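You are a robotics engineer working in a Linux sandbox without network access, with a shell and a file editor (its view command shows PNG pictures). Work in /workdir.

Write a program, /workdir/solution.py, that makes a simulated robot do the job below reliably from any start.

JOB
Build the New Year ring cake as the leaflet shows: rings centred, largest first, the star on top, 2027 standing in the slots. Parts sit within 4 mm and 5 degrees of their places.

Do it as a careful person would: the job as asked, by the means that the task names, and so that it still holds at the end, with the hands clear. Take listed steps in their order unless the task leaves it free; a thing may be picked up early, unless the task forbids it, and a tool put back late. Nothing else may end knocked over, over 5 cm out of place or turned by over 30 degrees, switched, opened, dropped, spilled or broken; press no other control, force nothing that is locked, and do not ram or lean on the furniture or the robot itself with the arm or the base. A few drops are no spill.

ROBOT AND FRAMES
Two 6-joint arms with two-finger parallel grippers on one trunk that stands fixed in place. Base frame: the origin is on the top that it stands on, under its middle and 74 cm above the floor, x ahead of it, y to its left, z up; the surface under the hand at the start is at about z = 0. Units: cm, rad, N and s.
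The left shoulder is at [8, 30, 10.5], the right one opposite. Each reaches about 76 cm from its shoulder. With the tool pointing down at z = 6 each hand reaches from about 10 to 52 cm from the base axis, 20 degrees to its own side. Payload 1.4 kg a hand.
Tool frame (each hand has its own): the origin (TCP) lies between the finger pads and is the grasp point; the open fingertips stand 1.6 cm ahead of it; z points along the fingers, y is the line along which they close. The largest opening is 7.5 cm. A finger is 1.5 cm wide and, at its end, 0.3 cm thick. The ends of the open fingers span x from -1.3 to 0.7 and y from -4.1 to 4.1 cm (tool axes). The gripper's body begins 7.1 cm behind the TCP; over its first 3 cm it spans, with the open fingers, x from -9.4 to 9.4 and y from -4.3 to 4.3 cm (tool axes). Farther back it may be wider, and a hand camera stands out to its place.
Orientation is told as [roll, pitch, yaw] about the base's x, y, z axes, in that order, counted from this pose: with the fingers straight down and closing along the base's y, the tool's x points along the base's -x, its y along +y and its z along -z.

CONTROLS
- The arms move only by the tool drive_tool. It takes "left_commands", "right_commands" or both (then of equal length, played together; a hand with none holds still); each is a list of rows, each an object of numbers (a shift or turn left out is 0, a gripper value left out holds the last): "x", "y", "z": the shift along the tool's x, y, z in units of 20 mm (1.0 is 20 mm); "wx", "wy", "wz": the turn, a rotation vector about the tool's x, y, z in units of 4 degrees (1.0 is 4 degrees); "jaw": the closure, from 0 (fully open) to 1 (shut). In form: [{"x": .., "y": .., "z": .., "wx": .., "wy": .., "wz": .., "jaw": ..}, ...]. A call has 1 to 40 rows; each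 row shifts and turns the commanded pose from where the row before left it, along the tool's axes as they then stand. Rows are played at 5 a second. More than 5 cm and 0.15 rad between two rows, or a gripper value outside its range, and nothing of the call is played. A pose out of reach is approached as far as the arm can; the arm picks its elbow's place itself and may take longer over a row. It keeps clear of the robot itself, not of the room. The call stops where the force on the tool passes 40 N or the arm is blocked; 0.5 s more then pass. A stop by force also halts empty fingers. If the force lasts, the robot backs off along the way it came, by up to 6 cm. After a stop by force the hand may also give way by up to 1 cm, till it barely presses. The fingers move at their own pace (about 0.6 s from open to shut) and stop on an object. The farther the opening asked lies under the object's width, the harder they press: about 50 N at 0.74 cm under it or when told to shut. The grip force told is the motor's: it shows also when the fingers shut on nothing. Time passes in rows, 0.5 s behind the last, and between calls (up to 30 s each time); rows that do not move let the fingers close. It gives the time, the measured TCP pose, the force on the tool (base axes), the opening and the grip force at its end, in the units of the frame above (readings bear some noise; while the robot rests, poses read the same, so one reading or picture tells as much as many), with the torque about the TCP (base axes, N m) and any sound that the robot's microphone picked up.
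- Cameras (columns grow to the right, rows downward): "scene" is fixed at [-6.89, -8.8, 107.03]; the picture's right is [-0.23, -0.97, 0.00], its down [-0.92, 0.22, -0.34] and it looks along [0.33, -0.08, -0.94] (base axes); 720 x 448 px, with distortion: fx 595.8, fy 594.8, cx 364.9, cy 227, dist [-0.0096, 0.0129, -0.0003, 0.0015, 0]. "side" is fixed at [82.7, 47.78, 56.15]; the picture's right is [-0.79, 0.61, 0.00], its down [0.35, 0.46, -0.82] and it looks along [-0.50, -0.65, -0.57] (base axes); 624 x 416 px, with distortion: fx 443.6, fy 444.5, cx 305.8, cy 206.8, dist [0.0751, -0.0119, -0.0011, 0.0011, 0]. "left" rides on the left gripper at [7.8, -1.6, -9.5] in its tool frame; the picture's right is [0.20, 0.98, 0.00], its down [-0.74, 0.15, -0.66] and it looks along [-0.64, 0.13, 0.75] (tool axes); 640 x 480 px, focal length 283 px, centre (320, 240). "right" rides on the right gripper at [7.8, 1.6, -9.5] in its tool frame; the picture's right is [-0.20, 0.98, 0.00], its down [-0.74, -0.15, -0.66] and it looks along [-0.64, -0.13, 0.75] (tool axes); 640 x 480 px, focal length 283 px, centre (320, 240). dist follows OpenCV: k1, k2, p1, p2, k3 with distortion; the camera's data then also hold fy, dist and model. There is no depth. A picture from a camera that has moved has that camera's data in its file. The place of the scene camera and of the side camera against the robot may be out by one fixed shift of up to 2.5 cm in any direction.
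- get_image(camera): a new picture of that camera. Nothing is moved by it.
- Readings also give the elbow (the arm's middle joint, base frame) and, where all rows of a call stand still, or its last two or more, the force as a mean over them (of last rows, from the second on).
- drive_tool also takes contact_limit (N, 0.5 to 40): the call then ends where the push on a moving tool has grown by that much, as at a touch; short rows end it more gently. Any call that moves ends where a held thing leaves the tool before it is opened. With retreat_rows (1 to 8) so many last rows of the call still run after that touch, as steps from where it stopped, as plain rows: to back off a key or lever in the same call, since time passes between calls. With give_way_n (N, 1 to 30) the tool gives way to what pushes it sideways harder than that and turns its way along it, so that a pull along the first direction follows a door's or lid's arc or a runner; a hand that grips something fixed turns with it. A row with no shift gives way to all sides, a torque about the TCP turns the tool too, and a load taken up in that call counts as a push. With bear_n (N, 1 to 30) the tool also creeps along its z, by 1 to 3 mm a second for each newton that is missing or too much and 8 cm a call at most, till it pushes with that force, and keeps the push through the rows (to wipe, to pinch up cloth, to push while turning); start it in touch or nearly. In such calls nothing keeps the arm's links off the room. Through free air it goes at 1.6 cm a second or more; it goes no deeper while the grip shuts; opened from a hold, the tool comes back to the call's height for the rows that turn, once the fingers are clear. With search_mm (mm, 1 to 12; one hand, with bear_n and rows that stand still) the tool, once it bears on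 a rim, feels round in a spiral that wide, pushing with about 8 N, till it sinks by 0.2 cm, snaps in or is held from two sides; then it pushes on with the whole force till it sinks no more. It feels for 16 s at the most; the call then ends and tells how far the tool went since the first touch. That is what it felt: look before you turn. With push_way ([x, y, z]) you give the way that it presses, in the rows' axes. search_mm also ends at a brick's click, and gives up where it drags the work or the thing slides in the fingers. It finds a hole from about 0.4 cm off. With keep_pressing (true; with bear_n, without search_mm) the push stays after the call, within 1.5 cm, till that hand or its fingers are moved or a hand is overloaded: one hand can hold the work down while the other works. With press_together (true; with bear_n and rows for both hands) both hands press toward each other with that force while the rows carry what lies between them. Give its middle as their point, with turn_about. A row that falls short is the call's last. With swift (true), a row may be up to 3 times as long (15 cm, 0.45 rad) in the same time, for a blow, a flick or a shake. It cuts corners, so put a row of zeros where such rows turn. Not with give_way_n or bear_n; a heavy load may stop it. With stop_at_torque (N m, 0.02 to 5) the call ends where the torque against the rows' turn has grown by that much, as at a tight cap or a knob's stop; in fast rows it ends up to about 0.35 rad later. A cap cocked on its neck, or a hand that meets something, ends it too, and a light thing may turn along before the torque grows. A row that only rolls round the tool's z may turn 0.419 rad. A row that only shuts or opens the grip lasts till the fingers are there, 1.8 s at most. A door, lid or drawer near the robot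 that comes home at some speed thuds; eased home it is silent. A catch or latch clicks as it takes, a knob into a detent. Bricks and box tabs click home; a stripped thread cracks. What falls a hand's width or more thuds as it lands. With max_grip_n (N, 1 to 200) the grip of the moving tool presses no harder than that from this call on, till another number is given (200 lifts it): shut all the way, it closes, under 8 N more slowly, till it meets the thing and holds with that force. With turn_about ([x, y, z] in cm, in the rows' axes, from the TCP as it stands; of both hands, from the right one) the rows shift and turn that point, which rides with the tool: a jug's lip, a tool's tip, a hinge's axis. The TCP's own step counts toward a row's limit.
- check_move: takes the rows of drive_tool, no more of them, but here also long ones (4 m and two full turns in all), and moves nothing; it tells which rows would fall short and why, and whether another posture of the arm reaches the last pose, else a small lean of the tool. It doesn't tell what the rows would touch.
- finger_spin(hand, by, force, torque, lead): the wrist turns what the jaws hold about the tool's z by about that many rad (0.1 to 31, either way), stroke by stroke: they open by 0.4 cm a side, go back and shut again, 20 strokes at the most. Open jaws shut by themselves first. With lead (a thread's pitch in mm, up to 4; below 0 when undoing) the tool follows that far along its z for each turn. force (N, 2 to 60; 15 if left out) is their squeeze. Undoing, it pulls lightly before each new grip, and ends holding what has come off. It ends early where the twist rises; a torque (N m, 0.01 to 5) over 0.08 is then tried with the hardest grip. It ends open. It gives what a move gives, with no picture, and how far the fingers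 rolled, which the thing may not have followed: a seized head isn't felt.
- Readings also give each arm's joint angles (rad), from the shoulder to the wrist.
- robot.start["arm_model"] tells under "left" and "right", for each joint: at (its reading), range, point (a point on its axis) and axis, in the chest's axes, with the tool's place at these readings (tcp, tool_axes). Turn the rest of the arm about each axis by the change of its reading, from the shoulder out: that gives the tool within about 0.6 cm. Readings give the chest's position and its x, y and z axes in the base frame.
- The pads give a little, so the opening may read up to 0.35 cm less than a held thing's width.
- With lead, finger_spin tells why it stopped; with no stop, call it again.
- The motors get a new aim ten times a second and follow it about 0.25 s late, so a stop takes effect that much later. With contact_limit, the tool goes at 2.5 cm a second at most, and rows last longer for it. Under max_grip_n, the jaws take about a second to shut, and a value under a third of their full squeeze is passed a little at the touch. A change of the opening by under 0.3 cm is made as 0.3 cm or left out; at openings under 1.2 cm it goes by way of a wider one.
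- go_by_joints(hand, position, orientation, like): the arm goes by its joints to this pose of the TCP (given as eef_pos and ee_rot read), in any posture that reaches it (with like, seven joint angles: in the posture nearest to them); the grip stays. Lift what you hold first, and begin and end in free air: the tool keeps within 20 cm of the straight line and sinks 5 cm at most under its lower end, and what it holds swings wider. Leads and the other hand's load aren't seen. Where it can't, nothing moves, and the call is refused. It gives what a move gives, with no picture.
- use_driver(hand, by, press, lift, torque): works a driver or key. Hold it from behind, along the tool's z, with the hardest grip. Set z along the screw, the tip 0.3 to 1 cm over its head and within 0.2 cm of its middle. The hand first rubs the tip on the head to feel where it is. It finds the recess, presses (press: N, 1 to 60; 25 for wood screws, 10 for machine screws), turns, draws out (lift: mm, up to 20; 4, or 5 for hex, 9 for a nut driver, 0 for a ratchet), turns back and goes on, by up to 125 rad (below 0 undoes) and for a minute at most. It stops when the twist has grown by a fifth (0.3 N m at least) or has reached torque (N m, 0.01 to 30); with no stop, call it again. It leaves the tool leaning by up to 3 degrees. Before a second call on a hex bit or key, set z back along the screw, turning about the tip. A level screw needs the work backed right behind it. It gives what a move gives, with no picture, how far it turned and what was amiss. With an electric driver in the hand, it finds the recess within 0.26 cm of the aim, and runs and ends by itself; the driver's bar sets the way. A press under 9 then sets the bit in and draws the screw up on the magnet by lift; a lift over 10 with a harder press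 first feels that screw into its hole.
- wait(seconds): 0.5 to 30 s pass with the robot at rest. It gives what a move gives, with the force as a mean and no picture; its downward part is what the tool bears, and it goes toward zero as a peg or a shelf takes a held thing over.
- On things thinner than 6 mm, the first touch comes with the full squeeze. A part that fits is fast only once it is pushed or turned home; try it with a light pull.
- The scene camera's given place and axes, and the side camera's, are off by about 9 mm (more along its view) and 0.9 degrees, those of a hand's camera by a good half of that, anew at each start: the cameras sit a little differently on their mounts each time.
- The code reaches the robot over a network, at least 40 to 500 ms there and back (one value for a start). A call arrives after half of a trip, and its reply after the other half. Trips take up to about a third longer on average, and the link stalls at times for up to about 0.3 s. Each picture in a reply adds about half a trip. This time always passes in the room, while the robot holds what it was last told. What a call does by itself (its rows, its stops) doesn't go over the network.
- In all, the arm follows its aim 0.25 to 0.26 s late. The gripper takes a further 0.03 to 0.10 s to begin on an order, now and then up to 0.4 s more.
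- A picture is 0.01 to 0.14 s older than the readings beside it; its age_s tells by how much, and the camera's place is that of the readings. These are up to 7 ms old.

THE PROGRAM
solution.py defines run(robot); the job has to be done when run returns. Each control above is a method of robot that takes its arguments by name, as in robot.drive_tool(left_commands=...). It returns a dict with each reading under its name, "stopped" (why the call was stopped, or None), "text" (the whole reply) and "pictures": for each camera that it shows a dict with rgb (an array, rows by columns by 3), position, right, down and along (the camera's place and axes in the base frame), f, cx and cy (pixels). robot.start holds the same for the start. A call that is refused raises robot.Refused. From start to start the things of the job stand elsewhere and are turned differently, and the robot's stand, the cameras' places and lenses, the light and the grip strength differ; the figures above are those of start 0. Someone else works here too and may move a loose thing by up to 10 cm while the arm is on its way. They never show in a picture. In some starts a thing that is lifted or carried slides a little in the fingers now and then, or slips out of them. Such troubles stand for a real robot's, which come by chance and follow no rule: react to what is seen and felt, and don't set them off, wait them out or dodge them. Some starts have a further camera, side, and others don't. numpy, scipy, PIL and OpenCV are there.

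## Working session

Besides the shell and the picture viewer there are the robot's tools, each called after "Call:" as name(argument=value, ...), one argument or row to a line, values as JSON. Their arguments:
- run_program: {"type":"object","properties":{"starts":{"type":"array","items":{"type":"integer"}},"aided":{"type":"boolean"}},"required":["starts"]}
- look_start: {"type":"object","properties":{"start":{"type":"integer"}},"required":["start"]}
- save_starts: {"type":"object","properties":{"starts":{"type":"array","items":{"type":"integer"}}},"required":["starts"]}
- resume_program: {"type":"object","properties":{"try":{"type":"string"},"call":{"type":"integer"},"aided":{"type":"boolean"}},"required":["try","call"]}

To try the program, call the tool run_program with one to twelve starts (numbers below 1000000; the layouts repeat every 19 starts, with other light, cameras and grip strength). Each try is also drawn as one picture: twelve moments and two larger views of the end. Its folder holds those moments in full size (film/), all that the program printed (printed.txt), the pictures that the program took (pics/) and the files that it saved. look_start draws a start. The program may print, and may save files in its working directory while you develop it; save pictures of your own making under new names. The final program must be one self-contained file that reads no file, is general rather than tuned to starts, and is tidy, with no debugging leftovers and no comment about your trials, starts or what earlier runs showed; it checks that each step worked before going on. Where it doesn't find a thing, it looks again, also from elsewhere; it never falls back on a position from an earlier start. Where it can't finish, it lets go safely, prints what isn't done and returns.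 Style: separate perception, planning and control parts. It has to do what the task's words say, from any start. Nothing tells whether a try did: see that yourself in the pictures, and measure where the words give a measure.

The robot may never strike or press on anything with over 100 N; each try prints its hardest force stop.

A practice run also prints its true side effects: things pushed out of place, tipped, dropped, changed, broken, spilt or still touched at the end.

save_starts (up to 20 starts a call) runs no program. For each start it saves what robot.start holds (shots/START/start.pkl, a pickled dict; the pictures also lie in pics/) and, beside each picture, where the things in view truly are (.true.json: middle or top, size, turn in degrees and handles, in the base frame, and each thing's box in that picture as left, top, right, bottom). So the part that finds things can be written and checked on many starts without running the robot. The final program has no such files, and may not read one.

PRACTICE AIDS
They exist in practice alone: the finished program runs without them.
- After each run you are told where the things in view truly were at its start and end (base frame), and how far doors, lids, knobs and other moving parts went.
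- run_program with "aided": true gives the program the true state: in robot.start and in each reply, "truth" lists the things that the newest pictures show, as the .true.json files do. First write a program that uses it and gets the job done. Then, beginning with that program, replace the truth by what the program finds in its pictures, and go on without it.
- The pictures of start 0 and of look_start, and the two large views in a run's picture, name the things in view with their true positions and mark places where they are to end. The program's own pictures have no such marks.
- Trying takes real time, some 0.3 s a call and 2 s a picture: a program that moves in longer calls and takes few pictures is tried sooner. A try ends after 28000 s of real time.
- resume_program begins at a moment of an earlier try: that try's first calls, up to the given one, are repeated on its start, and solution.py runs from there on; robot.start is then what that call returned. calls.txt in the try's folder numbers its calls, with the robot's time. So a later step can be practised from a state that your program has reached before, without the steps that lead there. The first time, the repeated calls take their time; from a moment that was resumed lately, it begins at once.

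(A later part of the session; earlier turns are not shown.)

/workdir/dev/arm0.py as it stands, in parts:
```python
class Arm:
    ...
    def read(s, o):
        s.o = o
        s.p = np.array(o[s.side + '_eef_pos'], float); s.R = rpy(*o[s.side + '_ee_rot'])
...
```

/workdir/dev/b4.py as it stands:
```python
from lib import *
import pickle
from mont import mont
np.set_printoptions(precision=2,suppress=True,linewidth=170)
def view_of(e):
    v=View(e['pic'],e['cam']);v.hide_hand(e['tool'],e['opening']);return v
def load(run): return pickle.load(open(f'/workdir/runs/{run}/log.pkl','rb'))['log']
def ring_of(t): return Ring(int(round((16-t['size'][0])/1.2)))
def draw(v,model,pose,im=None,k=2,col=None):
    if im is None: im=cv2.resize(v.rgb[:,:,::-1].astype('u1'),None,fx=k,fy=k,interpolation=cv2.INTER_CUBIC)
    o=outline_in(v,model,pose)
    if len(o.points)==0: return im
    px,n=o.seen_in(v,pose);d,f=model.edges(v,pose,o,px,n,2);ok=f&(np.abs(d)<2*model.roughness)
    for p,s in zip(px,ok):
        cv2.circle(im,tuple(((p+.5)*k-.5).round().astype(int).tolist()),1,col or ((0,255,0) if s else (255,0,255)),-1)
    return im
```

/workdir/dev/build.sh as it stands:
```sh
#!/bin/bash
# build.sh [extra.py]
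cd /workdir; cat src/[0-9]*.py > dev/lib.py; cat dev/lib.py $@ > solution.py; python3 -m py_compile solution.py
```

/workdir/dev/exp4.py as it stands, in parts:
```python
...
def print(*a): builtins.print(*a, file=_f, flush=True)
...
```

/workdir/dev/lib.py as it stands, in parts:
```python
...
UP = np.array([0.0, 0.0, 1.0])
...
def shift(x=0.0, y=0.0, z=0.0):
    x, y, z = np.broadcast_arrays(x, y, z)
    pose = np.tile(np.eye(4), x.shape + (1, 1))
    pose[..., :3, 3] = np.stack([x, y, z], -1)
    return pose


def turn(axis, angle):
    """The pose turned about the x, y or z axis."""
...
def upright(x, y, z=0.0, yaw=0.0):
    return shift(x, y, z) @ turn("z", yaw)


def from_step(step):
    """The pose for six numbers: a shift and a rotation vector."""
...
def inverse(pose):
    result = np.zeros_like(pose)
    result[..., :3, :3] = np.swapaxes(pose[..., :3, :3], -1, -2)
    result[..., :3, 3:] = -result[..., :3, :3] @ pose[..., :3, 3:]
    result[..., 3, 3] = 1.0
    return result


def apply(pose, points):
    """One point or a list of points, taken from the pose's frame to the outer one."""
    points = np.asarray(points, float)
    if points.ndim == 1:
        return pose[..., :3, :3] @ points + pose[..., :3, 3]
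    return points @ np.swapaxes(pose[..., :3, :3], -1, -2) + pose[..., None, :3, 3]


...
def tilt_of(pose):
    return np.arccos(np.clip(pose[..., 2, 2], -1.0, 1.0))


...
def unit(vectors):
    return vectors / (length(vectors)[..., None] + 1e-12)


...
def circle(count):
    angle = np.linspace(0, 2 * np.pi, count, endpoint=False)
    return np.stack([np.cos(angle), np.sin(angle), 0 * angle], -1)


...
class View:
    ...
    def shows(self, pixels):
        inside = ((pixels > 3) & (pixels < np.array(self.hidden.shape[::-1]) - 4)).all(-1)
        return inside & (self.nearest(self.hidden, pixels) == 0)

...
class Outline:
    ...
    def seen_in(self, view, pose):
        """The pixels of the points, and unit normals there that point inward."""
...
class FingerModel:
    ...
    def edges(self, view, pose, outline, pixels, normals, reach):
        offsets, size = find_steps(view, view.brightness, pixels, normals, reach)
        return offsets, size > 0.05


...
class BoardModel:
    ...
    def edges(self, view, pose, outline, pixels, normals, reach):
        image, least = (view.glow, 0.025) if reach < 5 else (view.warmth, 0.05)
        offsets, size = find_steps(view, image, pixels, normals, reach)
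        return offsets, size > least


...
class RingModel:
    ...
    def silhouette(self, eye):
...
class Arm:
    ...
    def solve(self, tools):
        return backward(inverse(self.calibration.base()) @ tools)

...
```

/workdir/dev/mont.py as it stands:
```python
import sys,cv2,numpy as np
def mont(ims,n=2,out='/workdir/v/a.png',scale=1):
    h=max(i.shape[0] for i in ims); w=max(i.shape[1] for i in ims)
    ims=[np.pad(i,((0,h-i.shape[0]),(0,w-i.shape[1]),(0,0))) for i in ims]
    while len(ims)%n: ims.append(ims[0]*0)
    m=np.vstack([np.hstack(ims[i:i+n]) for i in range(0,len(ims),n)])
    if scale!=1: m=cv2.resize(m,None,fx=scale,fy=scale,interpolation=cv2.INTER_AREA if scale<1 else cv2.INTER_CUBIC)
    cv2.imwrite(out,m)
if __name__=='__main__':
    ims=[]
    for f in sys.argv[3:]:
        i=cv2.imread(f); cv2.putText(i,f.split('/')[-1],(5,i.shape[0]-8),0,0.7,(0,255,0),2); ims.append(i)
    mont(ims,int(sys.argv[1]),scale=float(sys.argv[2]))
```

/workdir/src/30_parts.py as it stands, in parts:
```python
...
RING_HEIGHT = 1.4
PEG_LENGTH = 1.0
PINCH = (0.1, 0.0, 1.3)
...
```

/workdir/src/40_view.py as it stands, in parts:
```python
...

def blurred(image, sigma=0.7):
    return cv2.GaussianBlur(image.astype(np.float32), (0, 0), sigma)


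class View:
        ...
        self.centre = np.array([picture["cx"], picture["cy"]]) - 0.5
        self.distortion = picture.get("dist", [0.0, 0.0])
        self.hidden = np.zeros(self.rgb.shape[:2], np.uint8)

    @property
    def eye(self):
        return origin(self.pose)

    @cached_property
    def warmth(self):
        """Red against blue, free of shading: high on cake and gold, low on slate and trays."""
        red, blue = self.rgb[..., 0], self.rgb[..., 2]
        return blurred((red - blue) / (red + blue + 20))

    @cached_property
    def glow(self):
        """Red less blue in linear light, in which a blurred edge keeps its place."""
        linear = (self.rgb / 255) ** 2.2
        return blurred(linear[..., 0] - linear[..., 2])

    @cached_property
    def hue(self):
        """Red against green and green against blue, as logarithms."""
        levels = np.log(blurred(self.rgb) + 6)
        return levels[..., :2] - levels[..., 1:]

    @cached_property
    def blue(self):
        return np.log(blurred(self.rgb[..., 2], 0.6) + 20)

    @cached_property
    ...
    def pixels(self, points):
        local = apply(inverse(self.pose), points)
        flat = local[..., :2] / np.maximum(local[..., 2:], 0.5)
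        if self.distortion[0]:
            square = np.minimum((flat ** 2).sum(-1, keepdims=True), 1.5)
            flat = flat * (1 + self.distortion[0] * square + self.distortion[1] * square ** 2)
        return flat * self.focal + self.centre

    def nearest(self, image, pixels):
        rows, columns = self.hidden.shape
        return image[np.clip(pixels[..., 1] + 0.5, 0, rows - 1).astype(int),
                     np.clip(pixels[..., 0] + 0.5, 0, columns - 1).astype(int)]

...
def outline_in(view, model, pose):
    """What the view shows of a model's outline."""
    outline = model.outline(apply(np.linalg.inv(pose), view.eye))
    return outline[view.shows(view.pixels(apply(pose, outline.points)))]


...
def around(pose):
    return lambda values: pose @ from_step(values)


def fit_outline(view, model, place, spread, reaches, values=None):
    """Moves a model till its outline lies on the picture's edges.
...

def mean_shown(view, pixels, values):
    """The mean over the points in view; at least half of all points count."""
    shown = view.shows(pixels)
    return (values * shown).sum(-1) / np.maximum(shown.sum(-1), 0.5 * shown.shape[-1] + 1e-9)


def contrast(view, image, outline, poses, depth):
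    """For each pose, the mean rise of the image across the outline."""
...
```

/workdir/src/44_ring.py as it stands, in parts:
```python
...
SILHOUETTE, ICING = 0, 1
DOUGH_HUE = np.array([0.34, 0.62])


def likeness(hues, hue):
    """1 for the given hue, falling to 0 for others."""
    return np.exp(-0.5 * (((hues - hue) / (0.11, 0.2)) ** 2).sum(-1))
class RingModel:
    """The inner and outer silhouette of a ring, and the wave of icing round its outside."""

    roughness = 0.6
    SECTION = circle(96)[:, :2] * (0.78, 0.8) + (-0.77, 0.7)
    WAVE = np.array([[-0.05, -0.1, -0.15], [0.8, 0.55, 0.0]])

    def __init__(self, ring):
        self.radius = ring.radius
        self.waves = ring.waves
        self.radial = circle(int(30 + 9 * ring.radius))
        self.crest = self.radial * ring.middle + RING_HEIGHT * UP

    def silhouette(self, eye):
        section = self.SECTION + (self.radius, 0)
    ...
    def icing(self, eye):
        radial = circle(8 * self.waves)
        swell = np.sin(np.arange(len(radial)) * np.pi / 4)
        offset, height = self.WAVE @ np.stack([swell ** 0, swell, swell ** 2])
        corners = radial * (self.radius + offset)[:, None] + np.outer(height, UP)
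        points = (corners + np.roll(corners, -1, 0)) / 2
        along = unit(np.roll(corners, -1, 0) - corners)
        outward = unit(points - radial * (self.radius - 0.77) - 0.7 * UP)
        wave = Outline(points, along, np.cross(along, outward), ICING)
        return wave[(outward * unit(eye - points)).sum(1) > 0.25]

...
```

View /workdir/v/a.png

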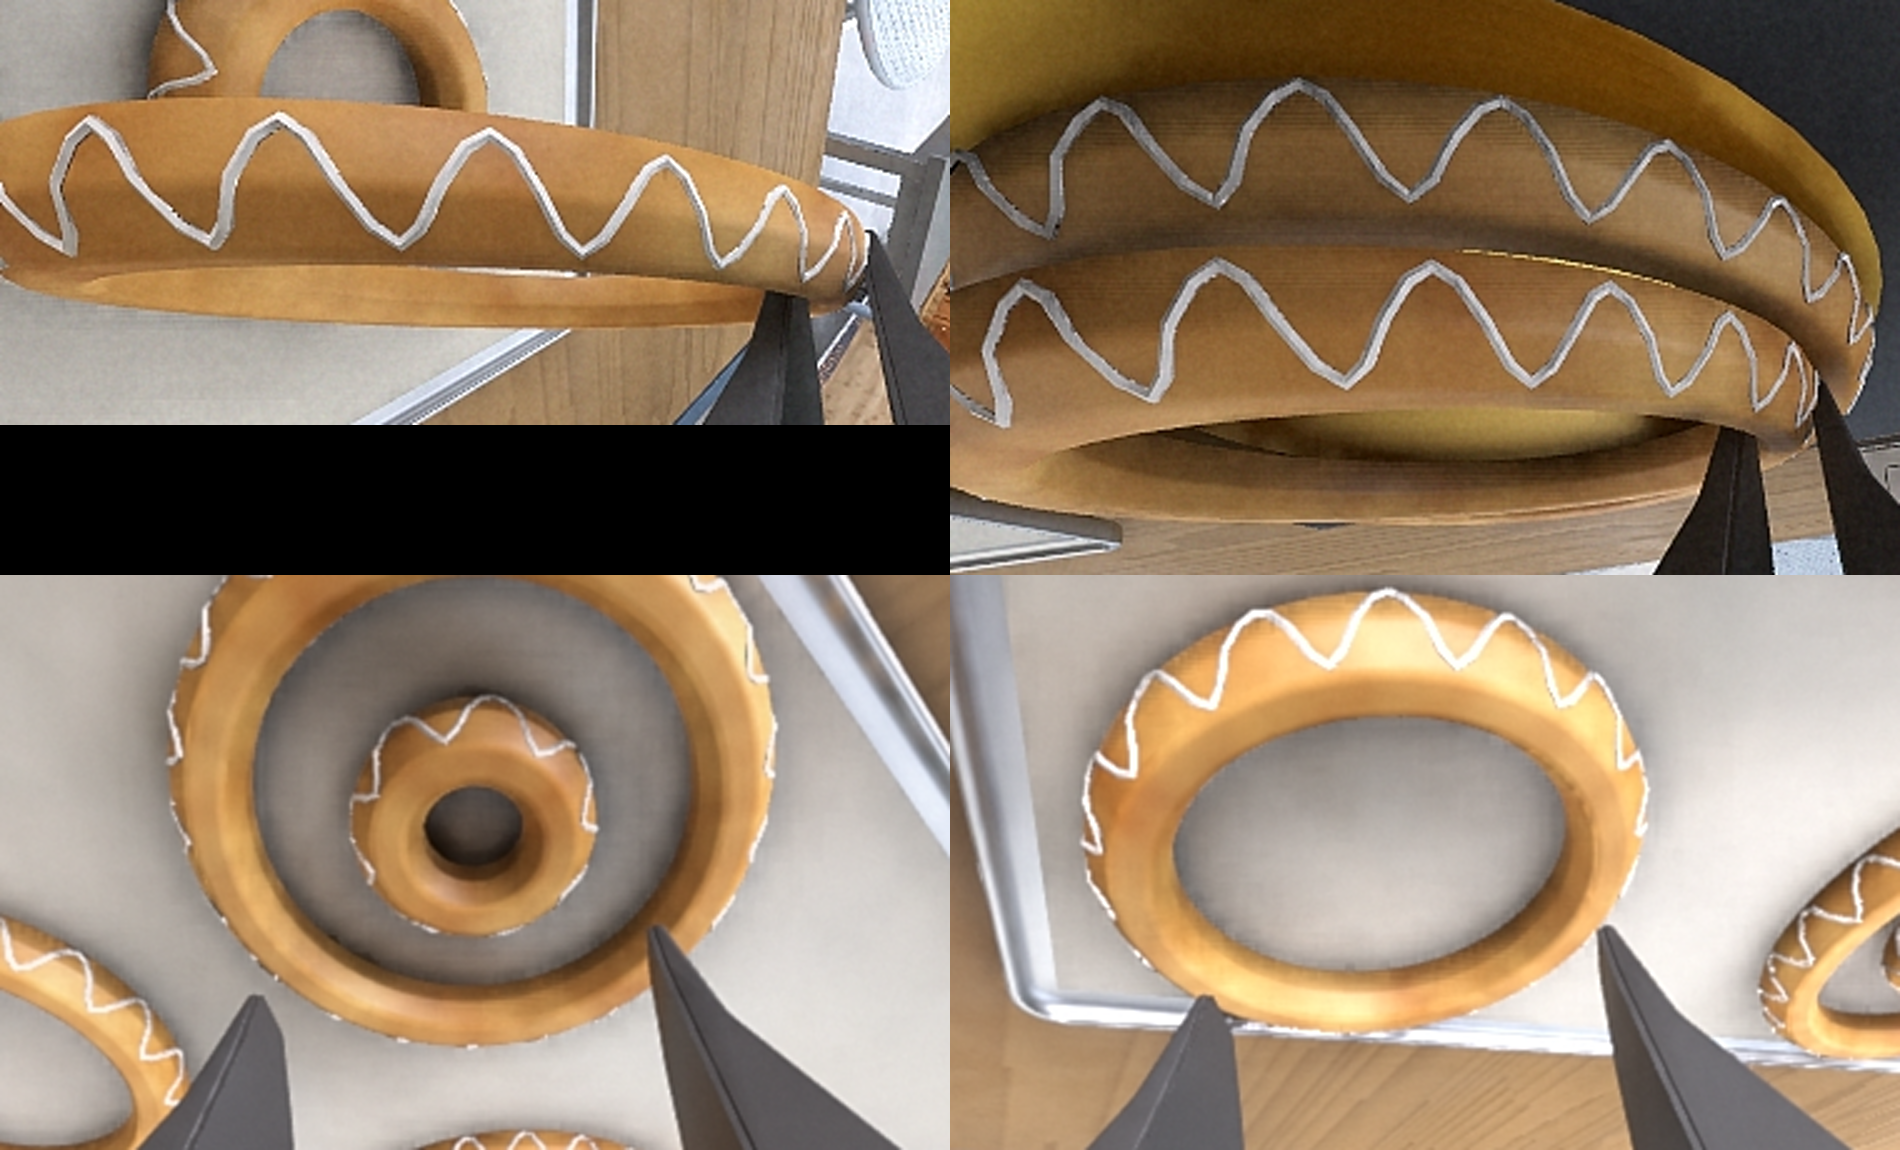

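```bash
cd /workdir && python3 - <<'E'
s=open('src/40_view.py').read()
s=s.replace('''def mean_shown(''','''def search(view, model, place, spread, values=None, count=1500):
    """The values within spread for which the model scores best, by ever narrower draws."""
    random = np.random.default_rng(0)
    best = np.zeros((1, len(spread))) if values is None else values[None]
    for share in (1.0, 0.35, 0.12):
        outline = model.outline(apply(np.linalg.inv(place(best[0])), view.eye))
        outline = outline[::1 + len(outline.points) // 130]
        drawn = best[np.arange(count) % len(best)]
        drawn = np.vstack([best, drawn + random.normal(size=drawn.shape) * spread * share])
        best = drawn[np.argsort(-model.score(view, outline, place(drawn)))[:12]]
    return best[0]


def mean_shown(''')
s=s.replace('''    @cached_property
    def blue(self):
        return np.log(blurred(self.rgb[..., 2], 0.6) + 20)
''','''    @cached_property
    def dough(self):
        """About 1 on the rings, half that on gold and wood, and 0 on all that is grey."""
        return np.clip((self.hue / DOUGH_HUE).min(2), 0, 1.2)

    @cached_property
    def blue(self):
        return np.log(blurred(self.rgb[..., 2], 0.6) + 20)

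    @cached_property
    def icing(self):
        """High on and near thin white lines."""
        lines = cv2.morphologyEx(self.blue, cv2.MORPH_TOPHAT, np.ones((7, 7), np.uint8))
        return blurred(np.clip(lines / 0.3, 0, 1), 2.0)
''')
s=s.replace('''

def blurred(''','''
DOUGH_HUE = np.array([0.34, 0.62])


def blurred(''',1)
open('src/40_view.py','w').write(s)
s=open('src/44_ring.py').read()
s=s.replace("DOUGH_HUE = np.array([0.34, 0.62])\n","")
s=s.replace('''    SECTION = circle(96)[:, :2] * (0.78, 0.8) + (-0.77, 0.7)
    WAVE = np.array([[-0.05, -0.1, -0.15], [0.8, 0.55, 0.0]])
''','''    SECTION = np.array([(-0.3, 0.0), (0.0, 0.35), (0.0, 0.85), (-0.35, 1.4),
                        (-1.25, 1.4), (-1.6, 0.85), (-1.6, 0.35), (-1.3, 0.0)])
    WAVE = np.array([(-0.1, 0.2), (-0.03, 0.35), (0.03, 0.75), (-0.15, 1.12), (-0.28, 1.3)])
''')
s=s.replace('''        swell = np.sin(np.arange(len(radial)) * np.pi / 4)
        offset, height = self.WAVE @ np.stack([swell ** 0, swell, swell ** 2])
''','''        offset, height = np.tile(self.WAVE[[2, 3, 4, 3, 2, 1, 0, 1]].T, self.waves)
''')
s+='''
    def score(self, view, outline, poses):
        icing = view.pixels(apply(poses, outline.points[outline.kind == ICING]))
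        return (contrast(view, view.dough, outline[outline.kind == SILHOUETTE], poses, 0.3)
                + 0.5 * mean_shown(view, icing, view.nearest(view.icing, icing)))


def fit_ring(view, ring, place, spread):
    """Fits a ring by search and then by its edges; the last value turns its icing."""
    model = RingModel(ring)
    spread = np.r_[spread, np.pi / ring.waves]
    values = search(view, model, place, spread)
    spread[-1] = 10.0
    trials = values + np.outer(np.arange(16) * np.pi / 8 / ring.waves, np.eye(len(spread))[-1])
    outline = outline_in(view, model, place(values))
    values = trials[model.score(view, outline, place(trials)).argmax()]
    return fit_outline(view, model, place, spread, (8, 5, 3, 2), values)


def measure_held_ring(view, ring, expected):
    """The fit of a ring that is pinched at its -y side, with the pose that it relaxes to."""
    wall = shift(0, -ring.middle, RING_HEIGHT / 2)

    def place(values):
        squash = np.tile(np.eye(4), values.shape[:-1] + (1, 1))
        squash[..., 1, 1] = SQUASH + values[..., 6]
        return (expected @ wall @ from_step(values[..., :6]) @ turn("z", values[..., 7]) @ squash
                @ turn("z", -values[..., 7]) @ inverse(wall) @ turn("z", values[..., 8]))

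    fit = fit_ring(view, ring, place, [0.1, 0.12, 0.3, 0.1, 0.03, 0.07, 0.05, 0.1])
    return fit, expected @ wall @ from_step(fit.values[:6]) @ inverse(wall)


'''
open('src/44_ring.py','w').write(s)
s=open('src/30_parts.py').read()
s=s.replace("PEG_LENGTH =","SQUASH = 0.87\nPEG_LENGTH =")
open('src/30_parts.py','w').write(s)
E
dev/build.sh; cd dev; cat > b11.py <<'E'
from b4 import *
import time
obs=[]
def expected(e):
    t=e['truth'][e['part']];r=ring_of(t);g=apply(e['tool'],(0.1,0,1.2));d=np.array(t['centre'])-g
    y=e['tool'][:3,1]*np.sign(e['tool'][:3,1]@d);x=unit(np.cross(y,UP));G=shift(*g);G[:3,:3]=np.stack([x,y,np.cross(x,y)],1)
    return r,G@shift(0,r.middle,-.7),t
if __name__=='__main__':
  for run in ('011_start5','011_start8','007_start16','012_start5','013_start5'):
    L=load(run)
    for i,e in enumerate(L):
        if 'part' not in e: continue
        v=view_of(e);t=e['truth'][e['part']];r=ring_of(t);t0=time.time()
        if e['tag'] in('before','after','above','placed'):
            if run[:3]=='011' and e['tag']=='before' and L[i-1]['tag']=='lift': continue
            P=upright(*t['centre'][:2],t['foot_top_z'][0],np.radians(t['yaw']))
            f=fit_ring(v,r,around(P),[1,1,.3,.02,.02]);print(run,i,e['tag'],t['size'][0],f.count,round(f.share,2),f.values[:3],np.degrees(f.values[3:]),'%.1fs'%(time.time()-t0))
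            if run=='013_start5' or (run=='012_start5' and i in(14,16,23)) or i in (10,24): obs.append([v,r,f.pose,0])
        elif e['tag'] in('lift','shut','over','down','low') and (run[:3]=='013' or i%3==0):
            r,X,t=expected(e);f,rel=measure_held_ring(v,r,X)
            print(run,i,e['tag'],t['size'][0],f.count,round(f.share,2),f.values[[0,1,2,6]],np.degrees(f.values[[3,4,5,7]]),'err',apply(rel,.7*UP)-t['centre'],'T',t['tilt'],'%.0f'%np.degrees(tilt_of(rel)))
            if f.share>.45: obs.append([v,r,f.pose,1])
  pickle.dump(obs,open('obs.pkl','wb'))
E
python3 b11.py
```

```text
011_start5 10 before 16.0 152 0.84 [-0.21 -0.27  0.28] [0.07 0.36 1.19] 0.1s
011_start5 15 lift 16.0 130 0.77 [ 0.    0.03 -0.33  0.01] [-11.45  -1.28  -0.36  -0.92] err [ 0.07  0.08 -0.03] T 10 11
011_start5 16 after 16.0 151 0.83 [-0.12 -0.23  0.31] [  0.19   0.31 -12.53] 0.1s
011_start5 17 before 13.6 147 0.77 [0.05 0.01 0.02] [ 0.45  0.18 17.7 ] 0.1s
011_start5 18 lift 13.6 114 0.66 [ 0.02 -0.02 -0.24  0.05] [-10.89  -1.9    0.35   4.85] err [ 0.25 -0.08 -0.68] T 8 11
011_start5 23 after 13.6 151 0.81 [-0.16  0.16 -0.54] [ 3.3  -0.94  1.28] 0.1s
011_start5 24 before 14.8 171 0.77 [ 0.17 -0.19 -0.06] [-0.06 -0.46 14.24] 0.1s
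011_start5 27 lift 14.8 130 0.72 [-0.    0.02 -0.06  0.01] [-10.19   1.37   0.64   1.18] err [-0.09 -0.1  -0.29] T 9 11
011_start5 30 after 14.8 184 0.81 [ 0.22 -0.16 -0.33] [ 1.71  2.04 -1.3 ] 0.1s
011_start5 31 before 12.4 168 0.84 [ 0.11 -0.17 -0.13] [ 0.15 -0.44 -1.14] 0.1s
011_start5 36 lift 12.4 121 0.78 [-0.01  0.02 -0.17 -0.04] [-1.42  0.84 -0.8  -5.84] err [-0.18 -0.01 -0.23] T 1 2
011_start5 37 after 12.4 160 0.8 [ 0.03 -0.21 -0.11] [-0.03 -0.32 -1.24] 0.1s
011_start8 10 before 16.0 151 0.67 [-0.5  -0.15  0.47] [-1.07  1.04  0.57] 0.1s
011_start8 15 lift 16.0 123 0.72 [-0.02  0.03  0.13 -0.  ] [-3.51  3.28  2.69 -3.46] err [0.14 0.21 0.25] T 1 5
011_start8 16 after 16.0 155 0.69 [-0.38 -0.04  0.38] [-1.36  1.48  0.  ] 0.1s
011_start8 17 before 13.6 110 0.59 [-0.01  0.12  0.1 ] [  1.4    0.61 -15.05] 0.1s
011_start8 18 lift 13.6 125 0.71 [ 0.05  0.09 -0.    0.03] [-4.69 -2.1  -4.38  5.07] err [ 0.06  0.09 -0.12] T 3 5
011_start8 23 after 13.6 105 0.58 [-0.14 -0.16  0.14] [  0.96   0.77 -14.99] 0.1s
011_start8 24 before 14.8 164 0.73 [ 0.35 -0.22 -0.04] [ 0.42 -0.75 13.99] 0.1s
011_start8 27 lift 14.8 134 0.77 [-0.01  0.05  0.06  0.03] [-4.35  0.66 -0.03 -4.19] err [-0.15 -0.17 -0.24] T 3 5
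011_start8 30 after 14.8 162 0.74 [ 0.34 -0.18 -0.04] [ 0.49 -0.8  -1.09] 0.1s
011_start8 31 before 12.4 138 0.69 [ 0.33 -0.4  -0.08] [-0.64  0.06 -0.34] 0.1s
011_start8 36 lift 12.4 111 0.69 [ 0.03  0.1   0.16 -0.08] [-3.1  -0.91 -1.77  3.98] err [-0.22 -0.07 -0.26] T 1 3
011_start8 37 after 12.4 130 0.65 [ 0.54 -0.09 -0.53] [ 0.75 -1.96 -0.95] 0.1s
007_start16 12 shut 16.0 125 0.83 [0.02 0.07 0.11 0.08] [ 0.22 -1.15 -3.83 -0.14] err [-0.26  0.12  0.22] T 0 1
012_start5 10 before 16.0 175 0.81 [-0.32  0.03  0.23] [-0.35  0.26  0.15] 0.1s
012_start5 12 before 16.0 167 0.8 [-0.23 -0.03  0.26] [-0.29  0.03  0.08] 0.1s
012_start5 14 before 16.0 137 0.67 [-0.14  0.02  0.26] [-0.33  0.59 14.09] 0.1s
012_start5 15 lift 16.0 127 0.78 [ 0.04  0.02 -0.54 -0.04] [-5.34 -2.87 -5.39  0.96] err [-0.25  0.74  0.28] T 6 7
012_start5 16 before 16.0 189 0.74 [-0.15 -0.11  0.26] [ 0.07  1.06 13.15] 0.1s
012_start5 18 before 16.0 162 0.79 [-0.21  0.02  0.21] [-0.32  0.04  0.39] 0.1s
012_start5 20 after 16.0 159 0.76 [-0.28  0.04  0.24] [-0.43  0.13  0.3 ] 0.1s
012_start5 21 before 14.8 173 0.84 [ 0.23 -0.19 -0.1 ] [  0.43  -0.19 -15.81] 0.1s
012_start5 23 before 14.8 158 0.79 [ 0.18 -0.07  0.06] [-0.36  0.01 -0.05] 0.1s
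012_start5 24 lift 14.8 133 0.81 [ 0.01 -0.   -0.34  0.  ] [-6.02 -0.74  2.21  9.31] err [-0.27 -0.3   0.01] T 8 7
012_start5 25 before 14.8 159 0.82 [0.19 0.02 0.12] [-0.44  0.03 -0.07] 0.1s
012_start5 26 after 14.8 161 0.82 [ 0.12 -0.01  0.07] [-0.36  0.15 -0.  ] 0.1s
013_start5 10 before 16.0 189 0.77 [-0.2  -0.15  0.22] [-0.21  0.76 -0.76] 0.1s
013_start5 11 shut 16.0 104 0.57 [ 0.02 -0.01 -0.08  0.01] [ 0.38  0.5  -2.45  3.09] err [0.05 0.14 0.13] T 0 1
013_start5 12 lift 16.0 104 0.56 [0.01 0.07 0.02 0.  ] [-1.16 -1.76 -2.77 -3.29] err [-0.08  0.12  0.24] T 64 66
013_start5 13 over 16.0 124 0.67 [ 0.01  0.02 -0.09  0.01] [-0.92 -1.36 -2.09 -0.81] err [ 0.07  0.17 -0.24] T 65 65
013_start5 14 down 16.0 63 0.34 [ 0.03 -0.   -0.05 -0.02] [-0.16  2.23 -5.79  0.93] err [-0.4   0.3  -0.14] T 1 2
013_start5 15 low 16.0 60 0.32 [ 0.02 -0.06 -0.35  0.  ] [ 0.77  1.95 -8.23 -4.6 ] err [-0.54  0.3  -0.38] T 0 2
013_start5 16 placed 16.0 157 0.64 [ 0.03 -0.08 -0.09] [ 0.71  0.26 -0.87] 0.1s
013_start5 17 above 16.0 149 0.66 [-0.1   0.03  0.14] [-1.09  0.04 11.3 ] 0.1s
013_start5 18 before 14.8 170 0.71 [ 0.22 -0.27 -0.03] [-0.04 -0.79 -0.93] 0.1s
013_start5 19 shut 14.8 102 0.53 [-0.01 -0.04 -0.15  0.05] [ 0.16  0.63  0.41 -1.7 ] err [ 0.03 -0.25 -0.18] T 0 1
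013_start5 20 lift 14.8 23 0.11 [ 0.    0.09 -0.54  0.01] [-10.4   -4.01   1.89   0.59] err [ 1.15 -0.11 -0.41] T 69 70
013_start5 21 over 14.8 26 0.12 [ 0.01  0.06 -0.59  0.  ] [-9.37 -6.01  0.86 -1.39] err [ 0.79  0.87 -0.62] T 68 69
013_start5 22 down 14.8 25 0.12 [-0.02  0.04 -0.64 -0.02] [-10.9   -0.65   1.93  -2.7 ] err [ 0.78  0.03 -1.68] T 9 11
013_start5 23 low 14.8 30 0.15 [-0.01  0.1  -0.39 -0.06] [-13.08   0.82  -0.47  -3.38] err [ 0.58 -0.09 -1.54] T 9 13
013_start5 24 placed 14.8 109 0.46 [-0.2   0.02  0.02] [-0.12  0.32  1.01] 0.1s
013_start5 25 above 14.8 129 0.59 [-0.01  0.11 -0.12] [-0.4  -0.12 30.34] 0.1s
013_start5 26 before 13.6 173 0.8 [-0.2  -0.01  0.06] [ 0.38  0.56 15.37] 0.1s
013_start5 27 shut 13.6 102 0.59 [ 0.    0.02 -0.05  0.02] [-0.09  0.6  -1.03 -1.17] err [0.06 0.04 0.04] T 0 1
013_start5 28 lift 13.6 100 0.57 [ 0.01  0.07 -0.15  0.02] [-5.94 -1.17 -0.89  0.08] err [ 0.07  0.12 -0.03] T 58 58
013_start5 29 over 13.6 104 0.58 [ 0.02  0.03 -0.14  0.01] [-10.85  -2.8   -2.54  -0.1 ] err [-0.19 -0.05 -0.05] T 63 63
```

```bash
cd /workdir/dev && cat > b12.py <<'E'
from b4 import *
from scipy.sparse import lil_matrix
obs=pickle.load(open('obs.pkl','rb'))
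def setp(x):
    RingModel.SECTION=np.array([(x[0],0),(x[1],x[2]),(x[3],x[4]),(x[5],1.4),(x[6],1.4),(x[7],x[8]),(x[9],x[10]),(x[11],0)]);RingModel.WAVE=x[12:22].reshape(5,2)
S=RingModel.SECTION;x0=np.r_[S[0,0],S[1],S[2],S[3,0],S[4,0],S[5],S[6],S[7,0],RingModel.WAVE.ravel()];x=x0.copy();K=22
def D(p): return from_step(p[:6])@np.array([[1,p[7],0,0],[p[7],1+p[6],0,0],[0,0,1,0],[0,0,0,1]])
class M2(RingModel):
    def icing(s,eye): return RingModel.icing(s,s.eye0) if False else RingModel.icing(s,eye)
def pts(r,eye,o):
    m=RingModel(r);s=m.silhouette(eye).points;ic=o.points[o.kind==1]
    k=np.floor(np.arctan2(ic[:,1],ic[:,0])%(2*np.pi)/(2*np.pi)*8*r.waves).astype(int)
    def c(k):
        off,h=m.WAVE[np.array([2,3,4,3,2,1,0,1])[k%8]].T;a=k*2*np.pi/8/r.waves
        return np.stack([(r.radius+off)*np.cos(a),(r.radius+off)*np.sin(a),h],-1)
    return np.vstack([s,(c(k)+c(k+1))/2])
for it,reach in enumerate((6,5,4,3,3,3)):
    setp(x);M=[]
    for v,r,P,h in obs:
        m=RingModel(r);eye=apply(np.linalg.inv(P),v.eye);o=m.outline(eye);px,n=o.seen_in(v,P);d,g=m.edges(v,P,o,px,n,reach);g&=v.shows(px)
        M.append((g,px+n*d[:,None],n,o,eye))
    def res(i,p):
        v,r,P,h=obs[i];g,t,n,o,eye=M[i];return np.r_[((v.pixels(apply(P@D(p),pts(r,eye,o)))-t)*n).sum(1)[g],(P@D(p))[:2,2]/(10 if h else .004),p[6:]/(.05 if h else .0005)]
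    def F(y):
        setp(y);return np.concatenate([res(i,y[K+8*i:K+8+8*i]) for i in range(len(obs))]+[(y[:K]-x0)/.3])
    sp=lil_matrix((sum(m[0].sum()+4 for m in M)+K,K+8*len(obs)));k=0;sp[:,:K]=1
    for i,m in enumerate(M): n=m[0].sum()+4;sp[k:k+n,K+8*i:K+8+8*i]=1;k+=n
    from scipy.optimize._numdiff import approx_derivative
    y=np.r_[x,np.zeros(8*len(obs))]
    for _ in range(3):
        f=F(y);J=approx_derivative(F,y,method='2-point',abs_step=1e-5,sparsity=sp.tocsr(),f0=f).toarray();w=1/(1+(f/.7)**2);w[-K:]=1
        y=y-np.linalg.solve(J.T@(J*w[:,None])+1e-3*np.eye(len(y)),J.T@(f*w))
    x=y[:K];setp(x)
    for i,o in enumerate(obs): o[2]=o[2]@D(y[K+8*i:K+8+8*i])
    print(np.round(RingModel.SECTION,2).tolist(),np.round(RingModel.WAVE,2).tolist(),np.median(np.abs(f)),np.array([P[2,3] for _,_,P,h in obs if not h]))
H=[o for o in obs if o[3]]
mont([draw(v,RingModel(r),P)[:640] for v,r,P,h in [H[k] for k in (0,-6,-5,-4,-2)]+[obs[-4]]],2,scale=.75)
E
python3 b12.py
```

```text
[[0.05, 0.0], [0.16, 0.19], [0.19, 0.78], [-0.23, 1.4], [-1.03, 1.4], [-1.36, 0.86], [-1.36, 0.24], [-1.18, 0.0]] [[0.18, 0.26], [0.31, 0.46], [0.18, 0.83], [0.04, 1.21], [-0.19, 1.35]] 0.31119318393228435 [ 0.25 -0.09  0.49 -0.    0.22  0.25  0.43 -0.03  0.33  0.87  0.77  0.13  2.3   1.95  0.1 ]
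[[0.07, 0.0], [0.16, 0.17], [0.19, 0.77], [-0.25, 1.4], [-1.02, 1.4], [-1.36, 0.84], [-1.35, 0.24], [-1.18, 0.0]] [[0.16, 0.26], [0.28, 0.44], [0.17, 0.83], [0.02, 1.21], [-0.19, 1.35]] 0.2739059527884268 [ 0.23 -0.1   0.49 -0.01  0.21  0.24  0.42 -0.03  0.33  0.88  0.71  0.13  2.27  1.93  0.1 ]
[[0.07, 0.0], [0.17, 0.17], [0.2, 0.77], [-0.26, 1.4], [-1.02, 1.4], [-1.36, 0.83], [-1.35, 0.24], [-1.19, 0.0]] [[0.16, 0.25], [0.29, 0.44], [0.18, 0.83], [0.02, 1.21], [-0.17, 1.35]] 0.2626670000390181 [ 0.22 -0.1   0.49 -0.01  0.2   0.23  0.42 -0.04  0.33  0.88  0.69  0.13  2.24  1.92  0.09]
[[0.08, 0.0], [0.18, 0.17], [0.2, 0.77], [-0.25, 1.4], [-1.01, 1.4], [-1.35, 0.83], [-1.35, 0.25], [-1.19, 0.0]] [[0.16, 0.25], [0.29, 0.44], [0.18, 0.83], [0.03, 1.21], [-0.17, 1.35]] 0.2562975534416982 [ 0.21 -0.11  0.48 -0.02  0.19  0.22  0.42 -0.06  0.32  0.87  0.64  0.12  2.23  1.9   0.08]
[[0.09, 0.0], [0.19, 0.17], [0.21, 0.77], [-0.24, 1.4], [-1.01, 1.4], [-1.34, 0.83], [-1.34, 0.26], [-1.18, 0.0]] [[0.17, 0.25], [0.31, 0.44], [0.19, 0.83], [0.04, 1.21], [-0.16, 1.36]] 0.2539819893322851 [ 0.18 -0.14  0.45 -0.05  0.16  0.19  0.4  -0.09  0.3   0.86  0.57  0.11  2.21  1.87  0.06]
[[0.09, 0.0], [0.19, 0.17], [0.21, 0.78], [-0.24, 1.4], [-1.0, 1.4], [-1.34, 0.83], [-1.34, 0.26], [-1.18, 0.0]] [[0.17, 0.25], [0.31, 0.44], [0.19, 0.83], [0.04, 1.21], [-0.16, 1.36]] 0.2537039787050618 [ 0.18 -0.14  0.45 -0.05  0.16  0.19  0.4  -0.09  0.3   0.86  0.55  0.11  2.22  1.87  0.05]
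```

View /workdir/v/a.png

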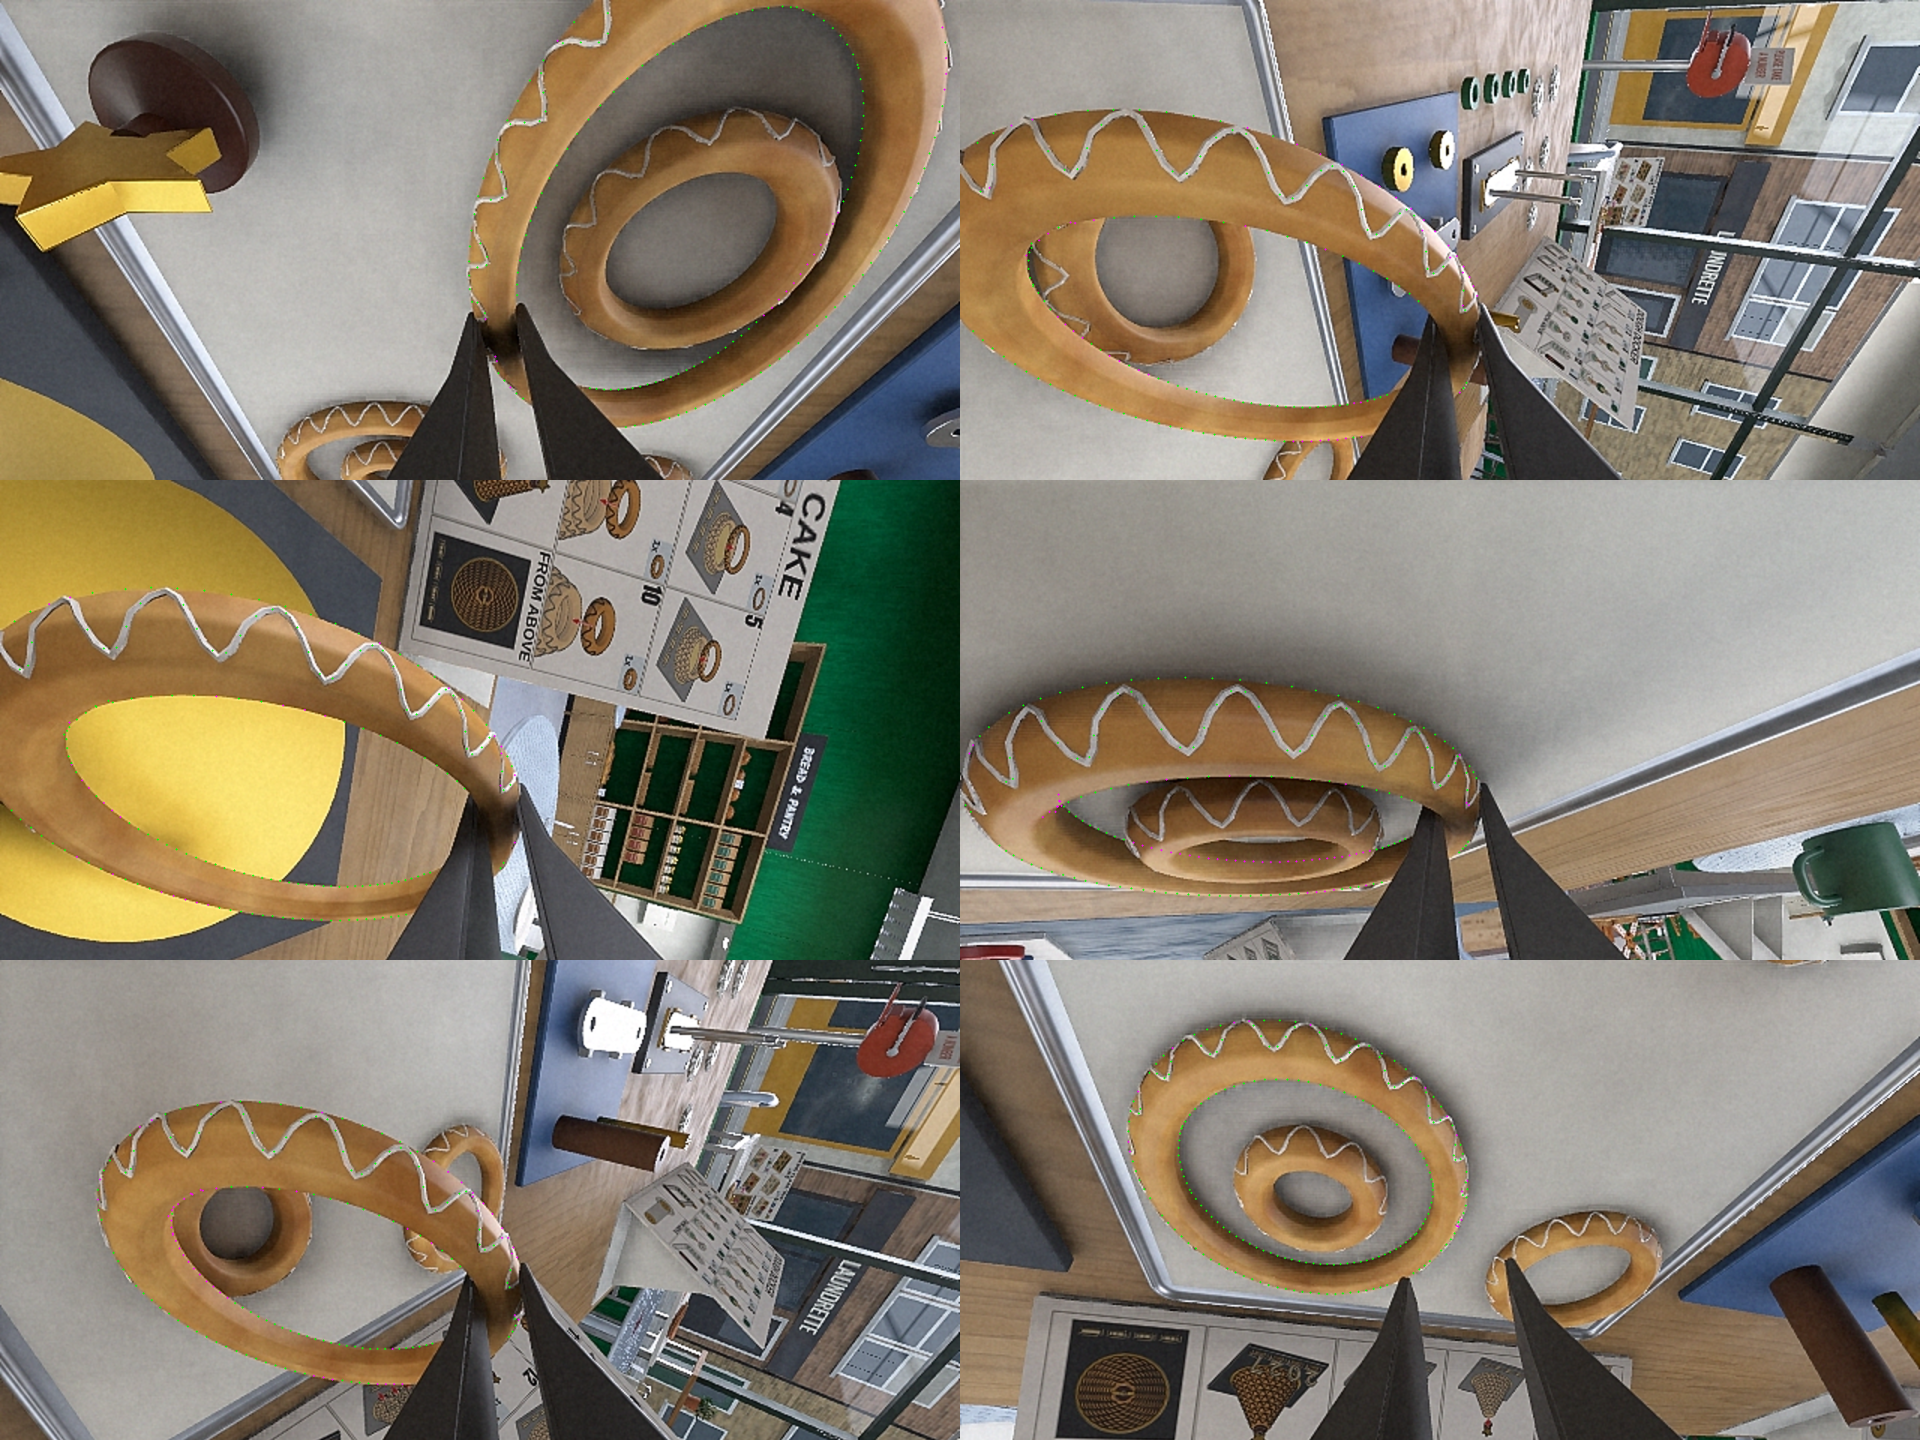

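```bash
cd /workdir/dev && sed -i 's|\[(y\[:K\]-x0)/.3\]|[(y[:K]-x0)/np.where(np.arange(K)==3,.0003,.3)]|' b12.py && python3 b12.py | tail -2
```

```text
[[-0.13, 0.0], [-0.02, 0.19], [0.0, 0.78], [-0.45, 1.4], [-1.18, 1.4], [-1.52, 0.82], [-1.5, 0.22], [-1.31, 0.0]] [[0.02, 0.28], [0.06, 0.46], [0.01, 0.83], [-0.2, 1.21], [-0.33, 1.35]] 0.2521051591900554 [0.64 0.35 0.9  0.41 0.67 0.7  0.67 0.48 0.64 1.2  1.1  0.4  2.51 2.46 0.51]
[[-0.14, 0.0], [-0.02, 0.2], [0.0, 0.78], [-0.45, 1.4], [-1.18, 1.4], [-1.52, 0.82], [-1.5, 0.23], [-1.31, 0.0]] [[0.01, 0.28], [0.06, 0.47], [0.01, 0.83], [-0.2, 1.21], [-0.33, 1.35]] 0.2538263084730523 [0.64 0.35 0.9  0.41 0.67 0.7  0.67 0.48 0.64 1.19 1.08 0.4  2.5  2.46 0.51]
```

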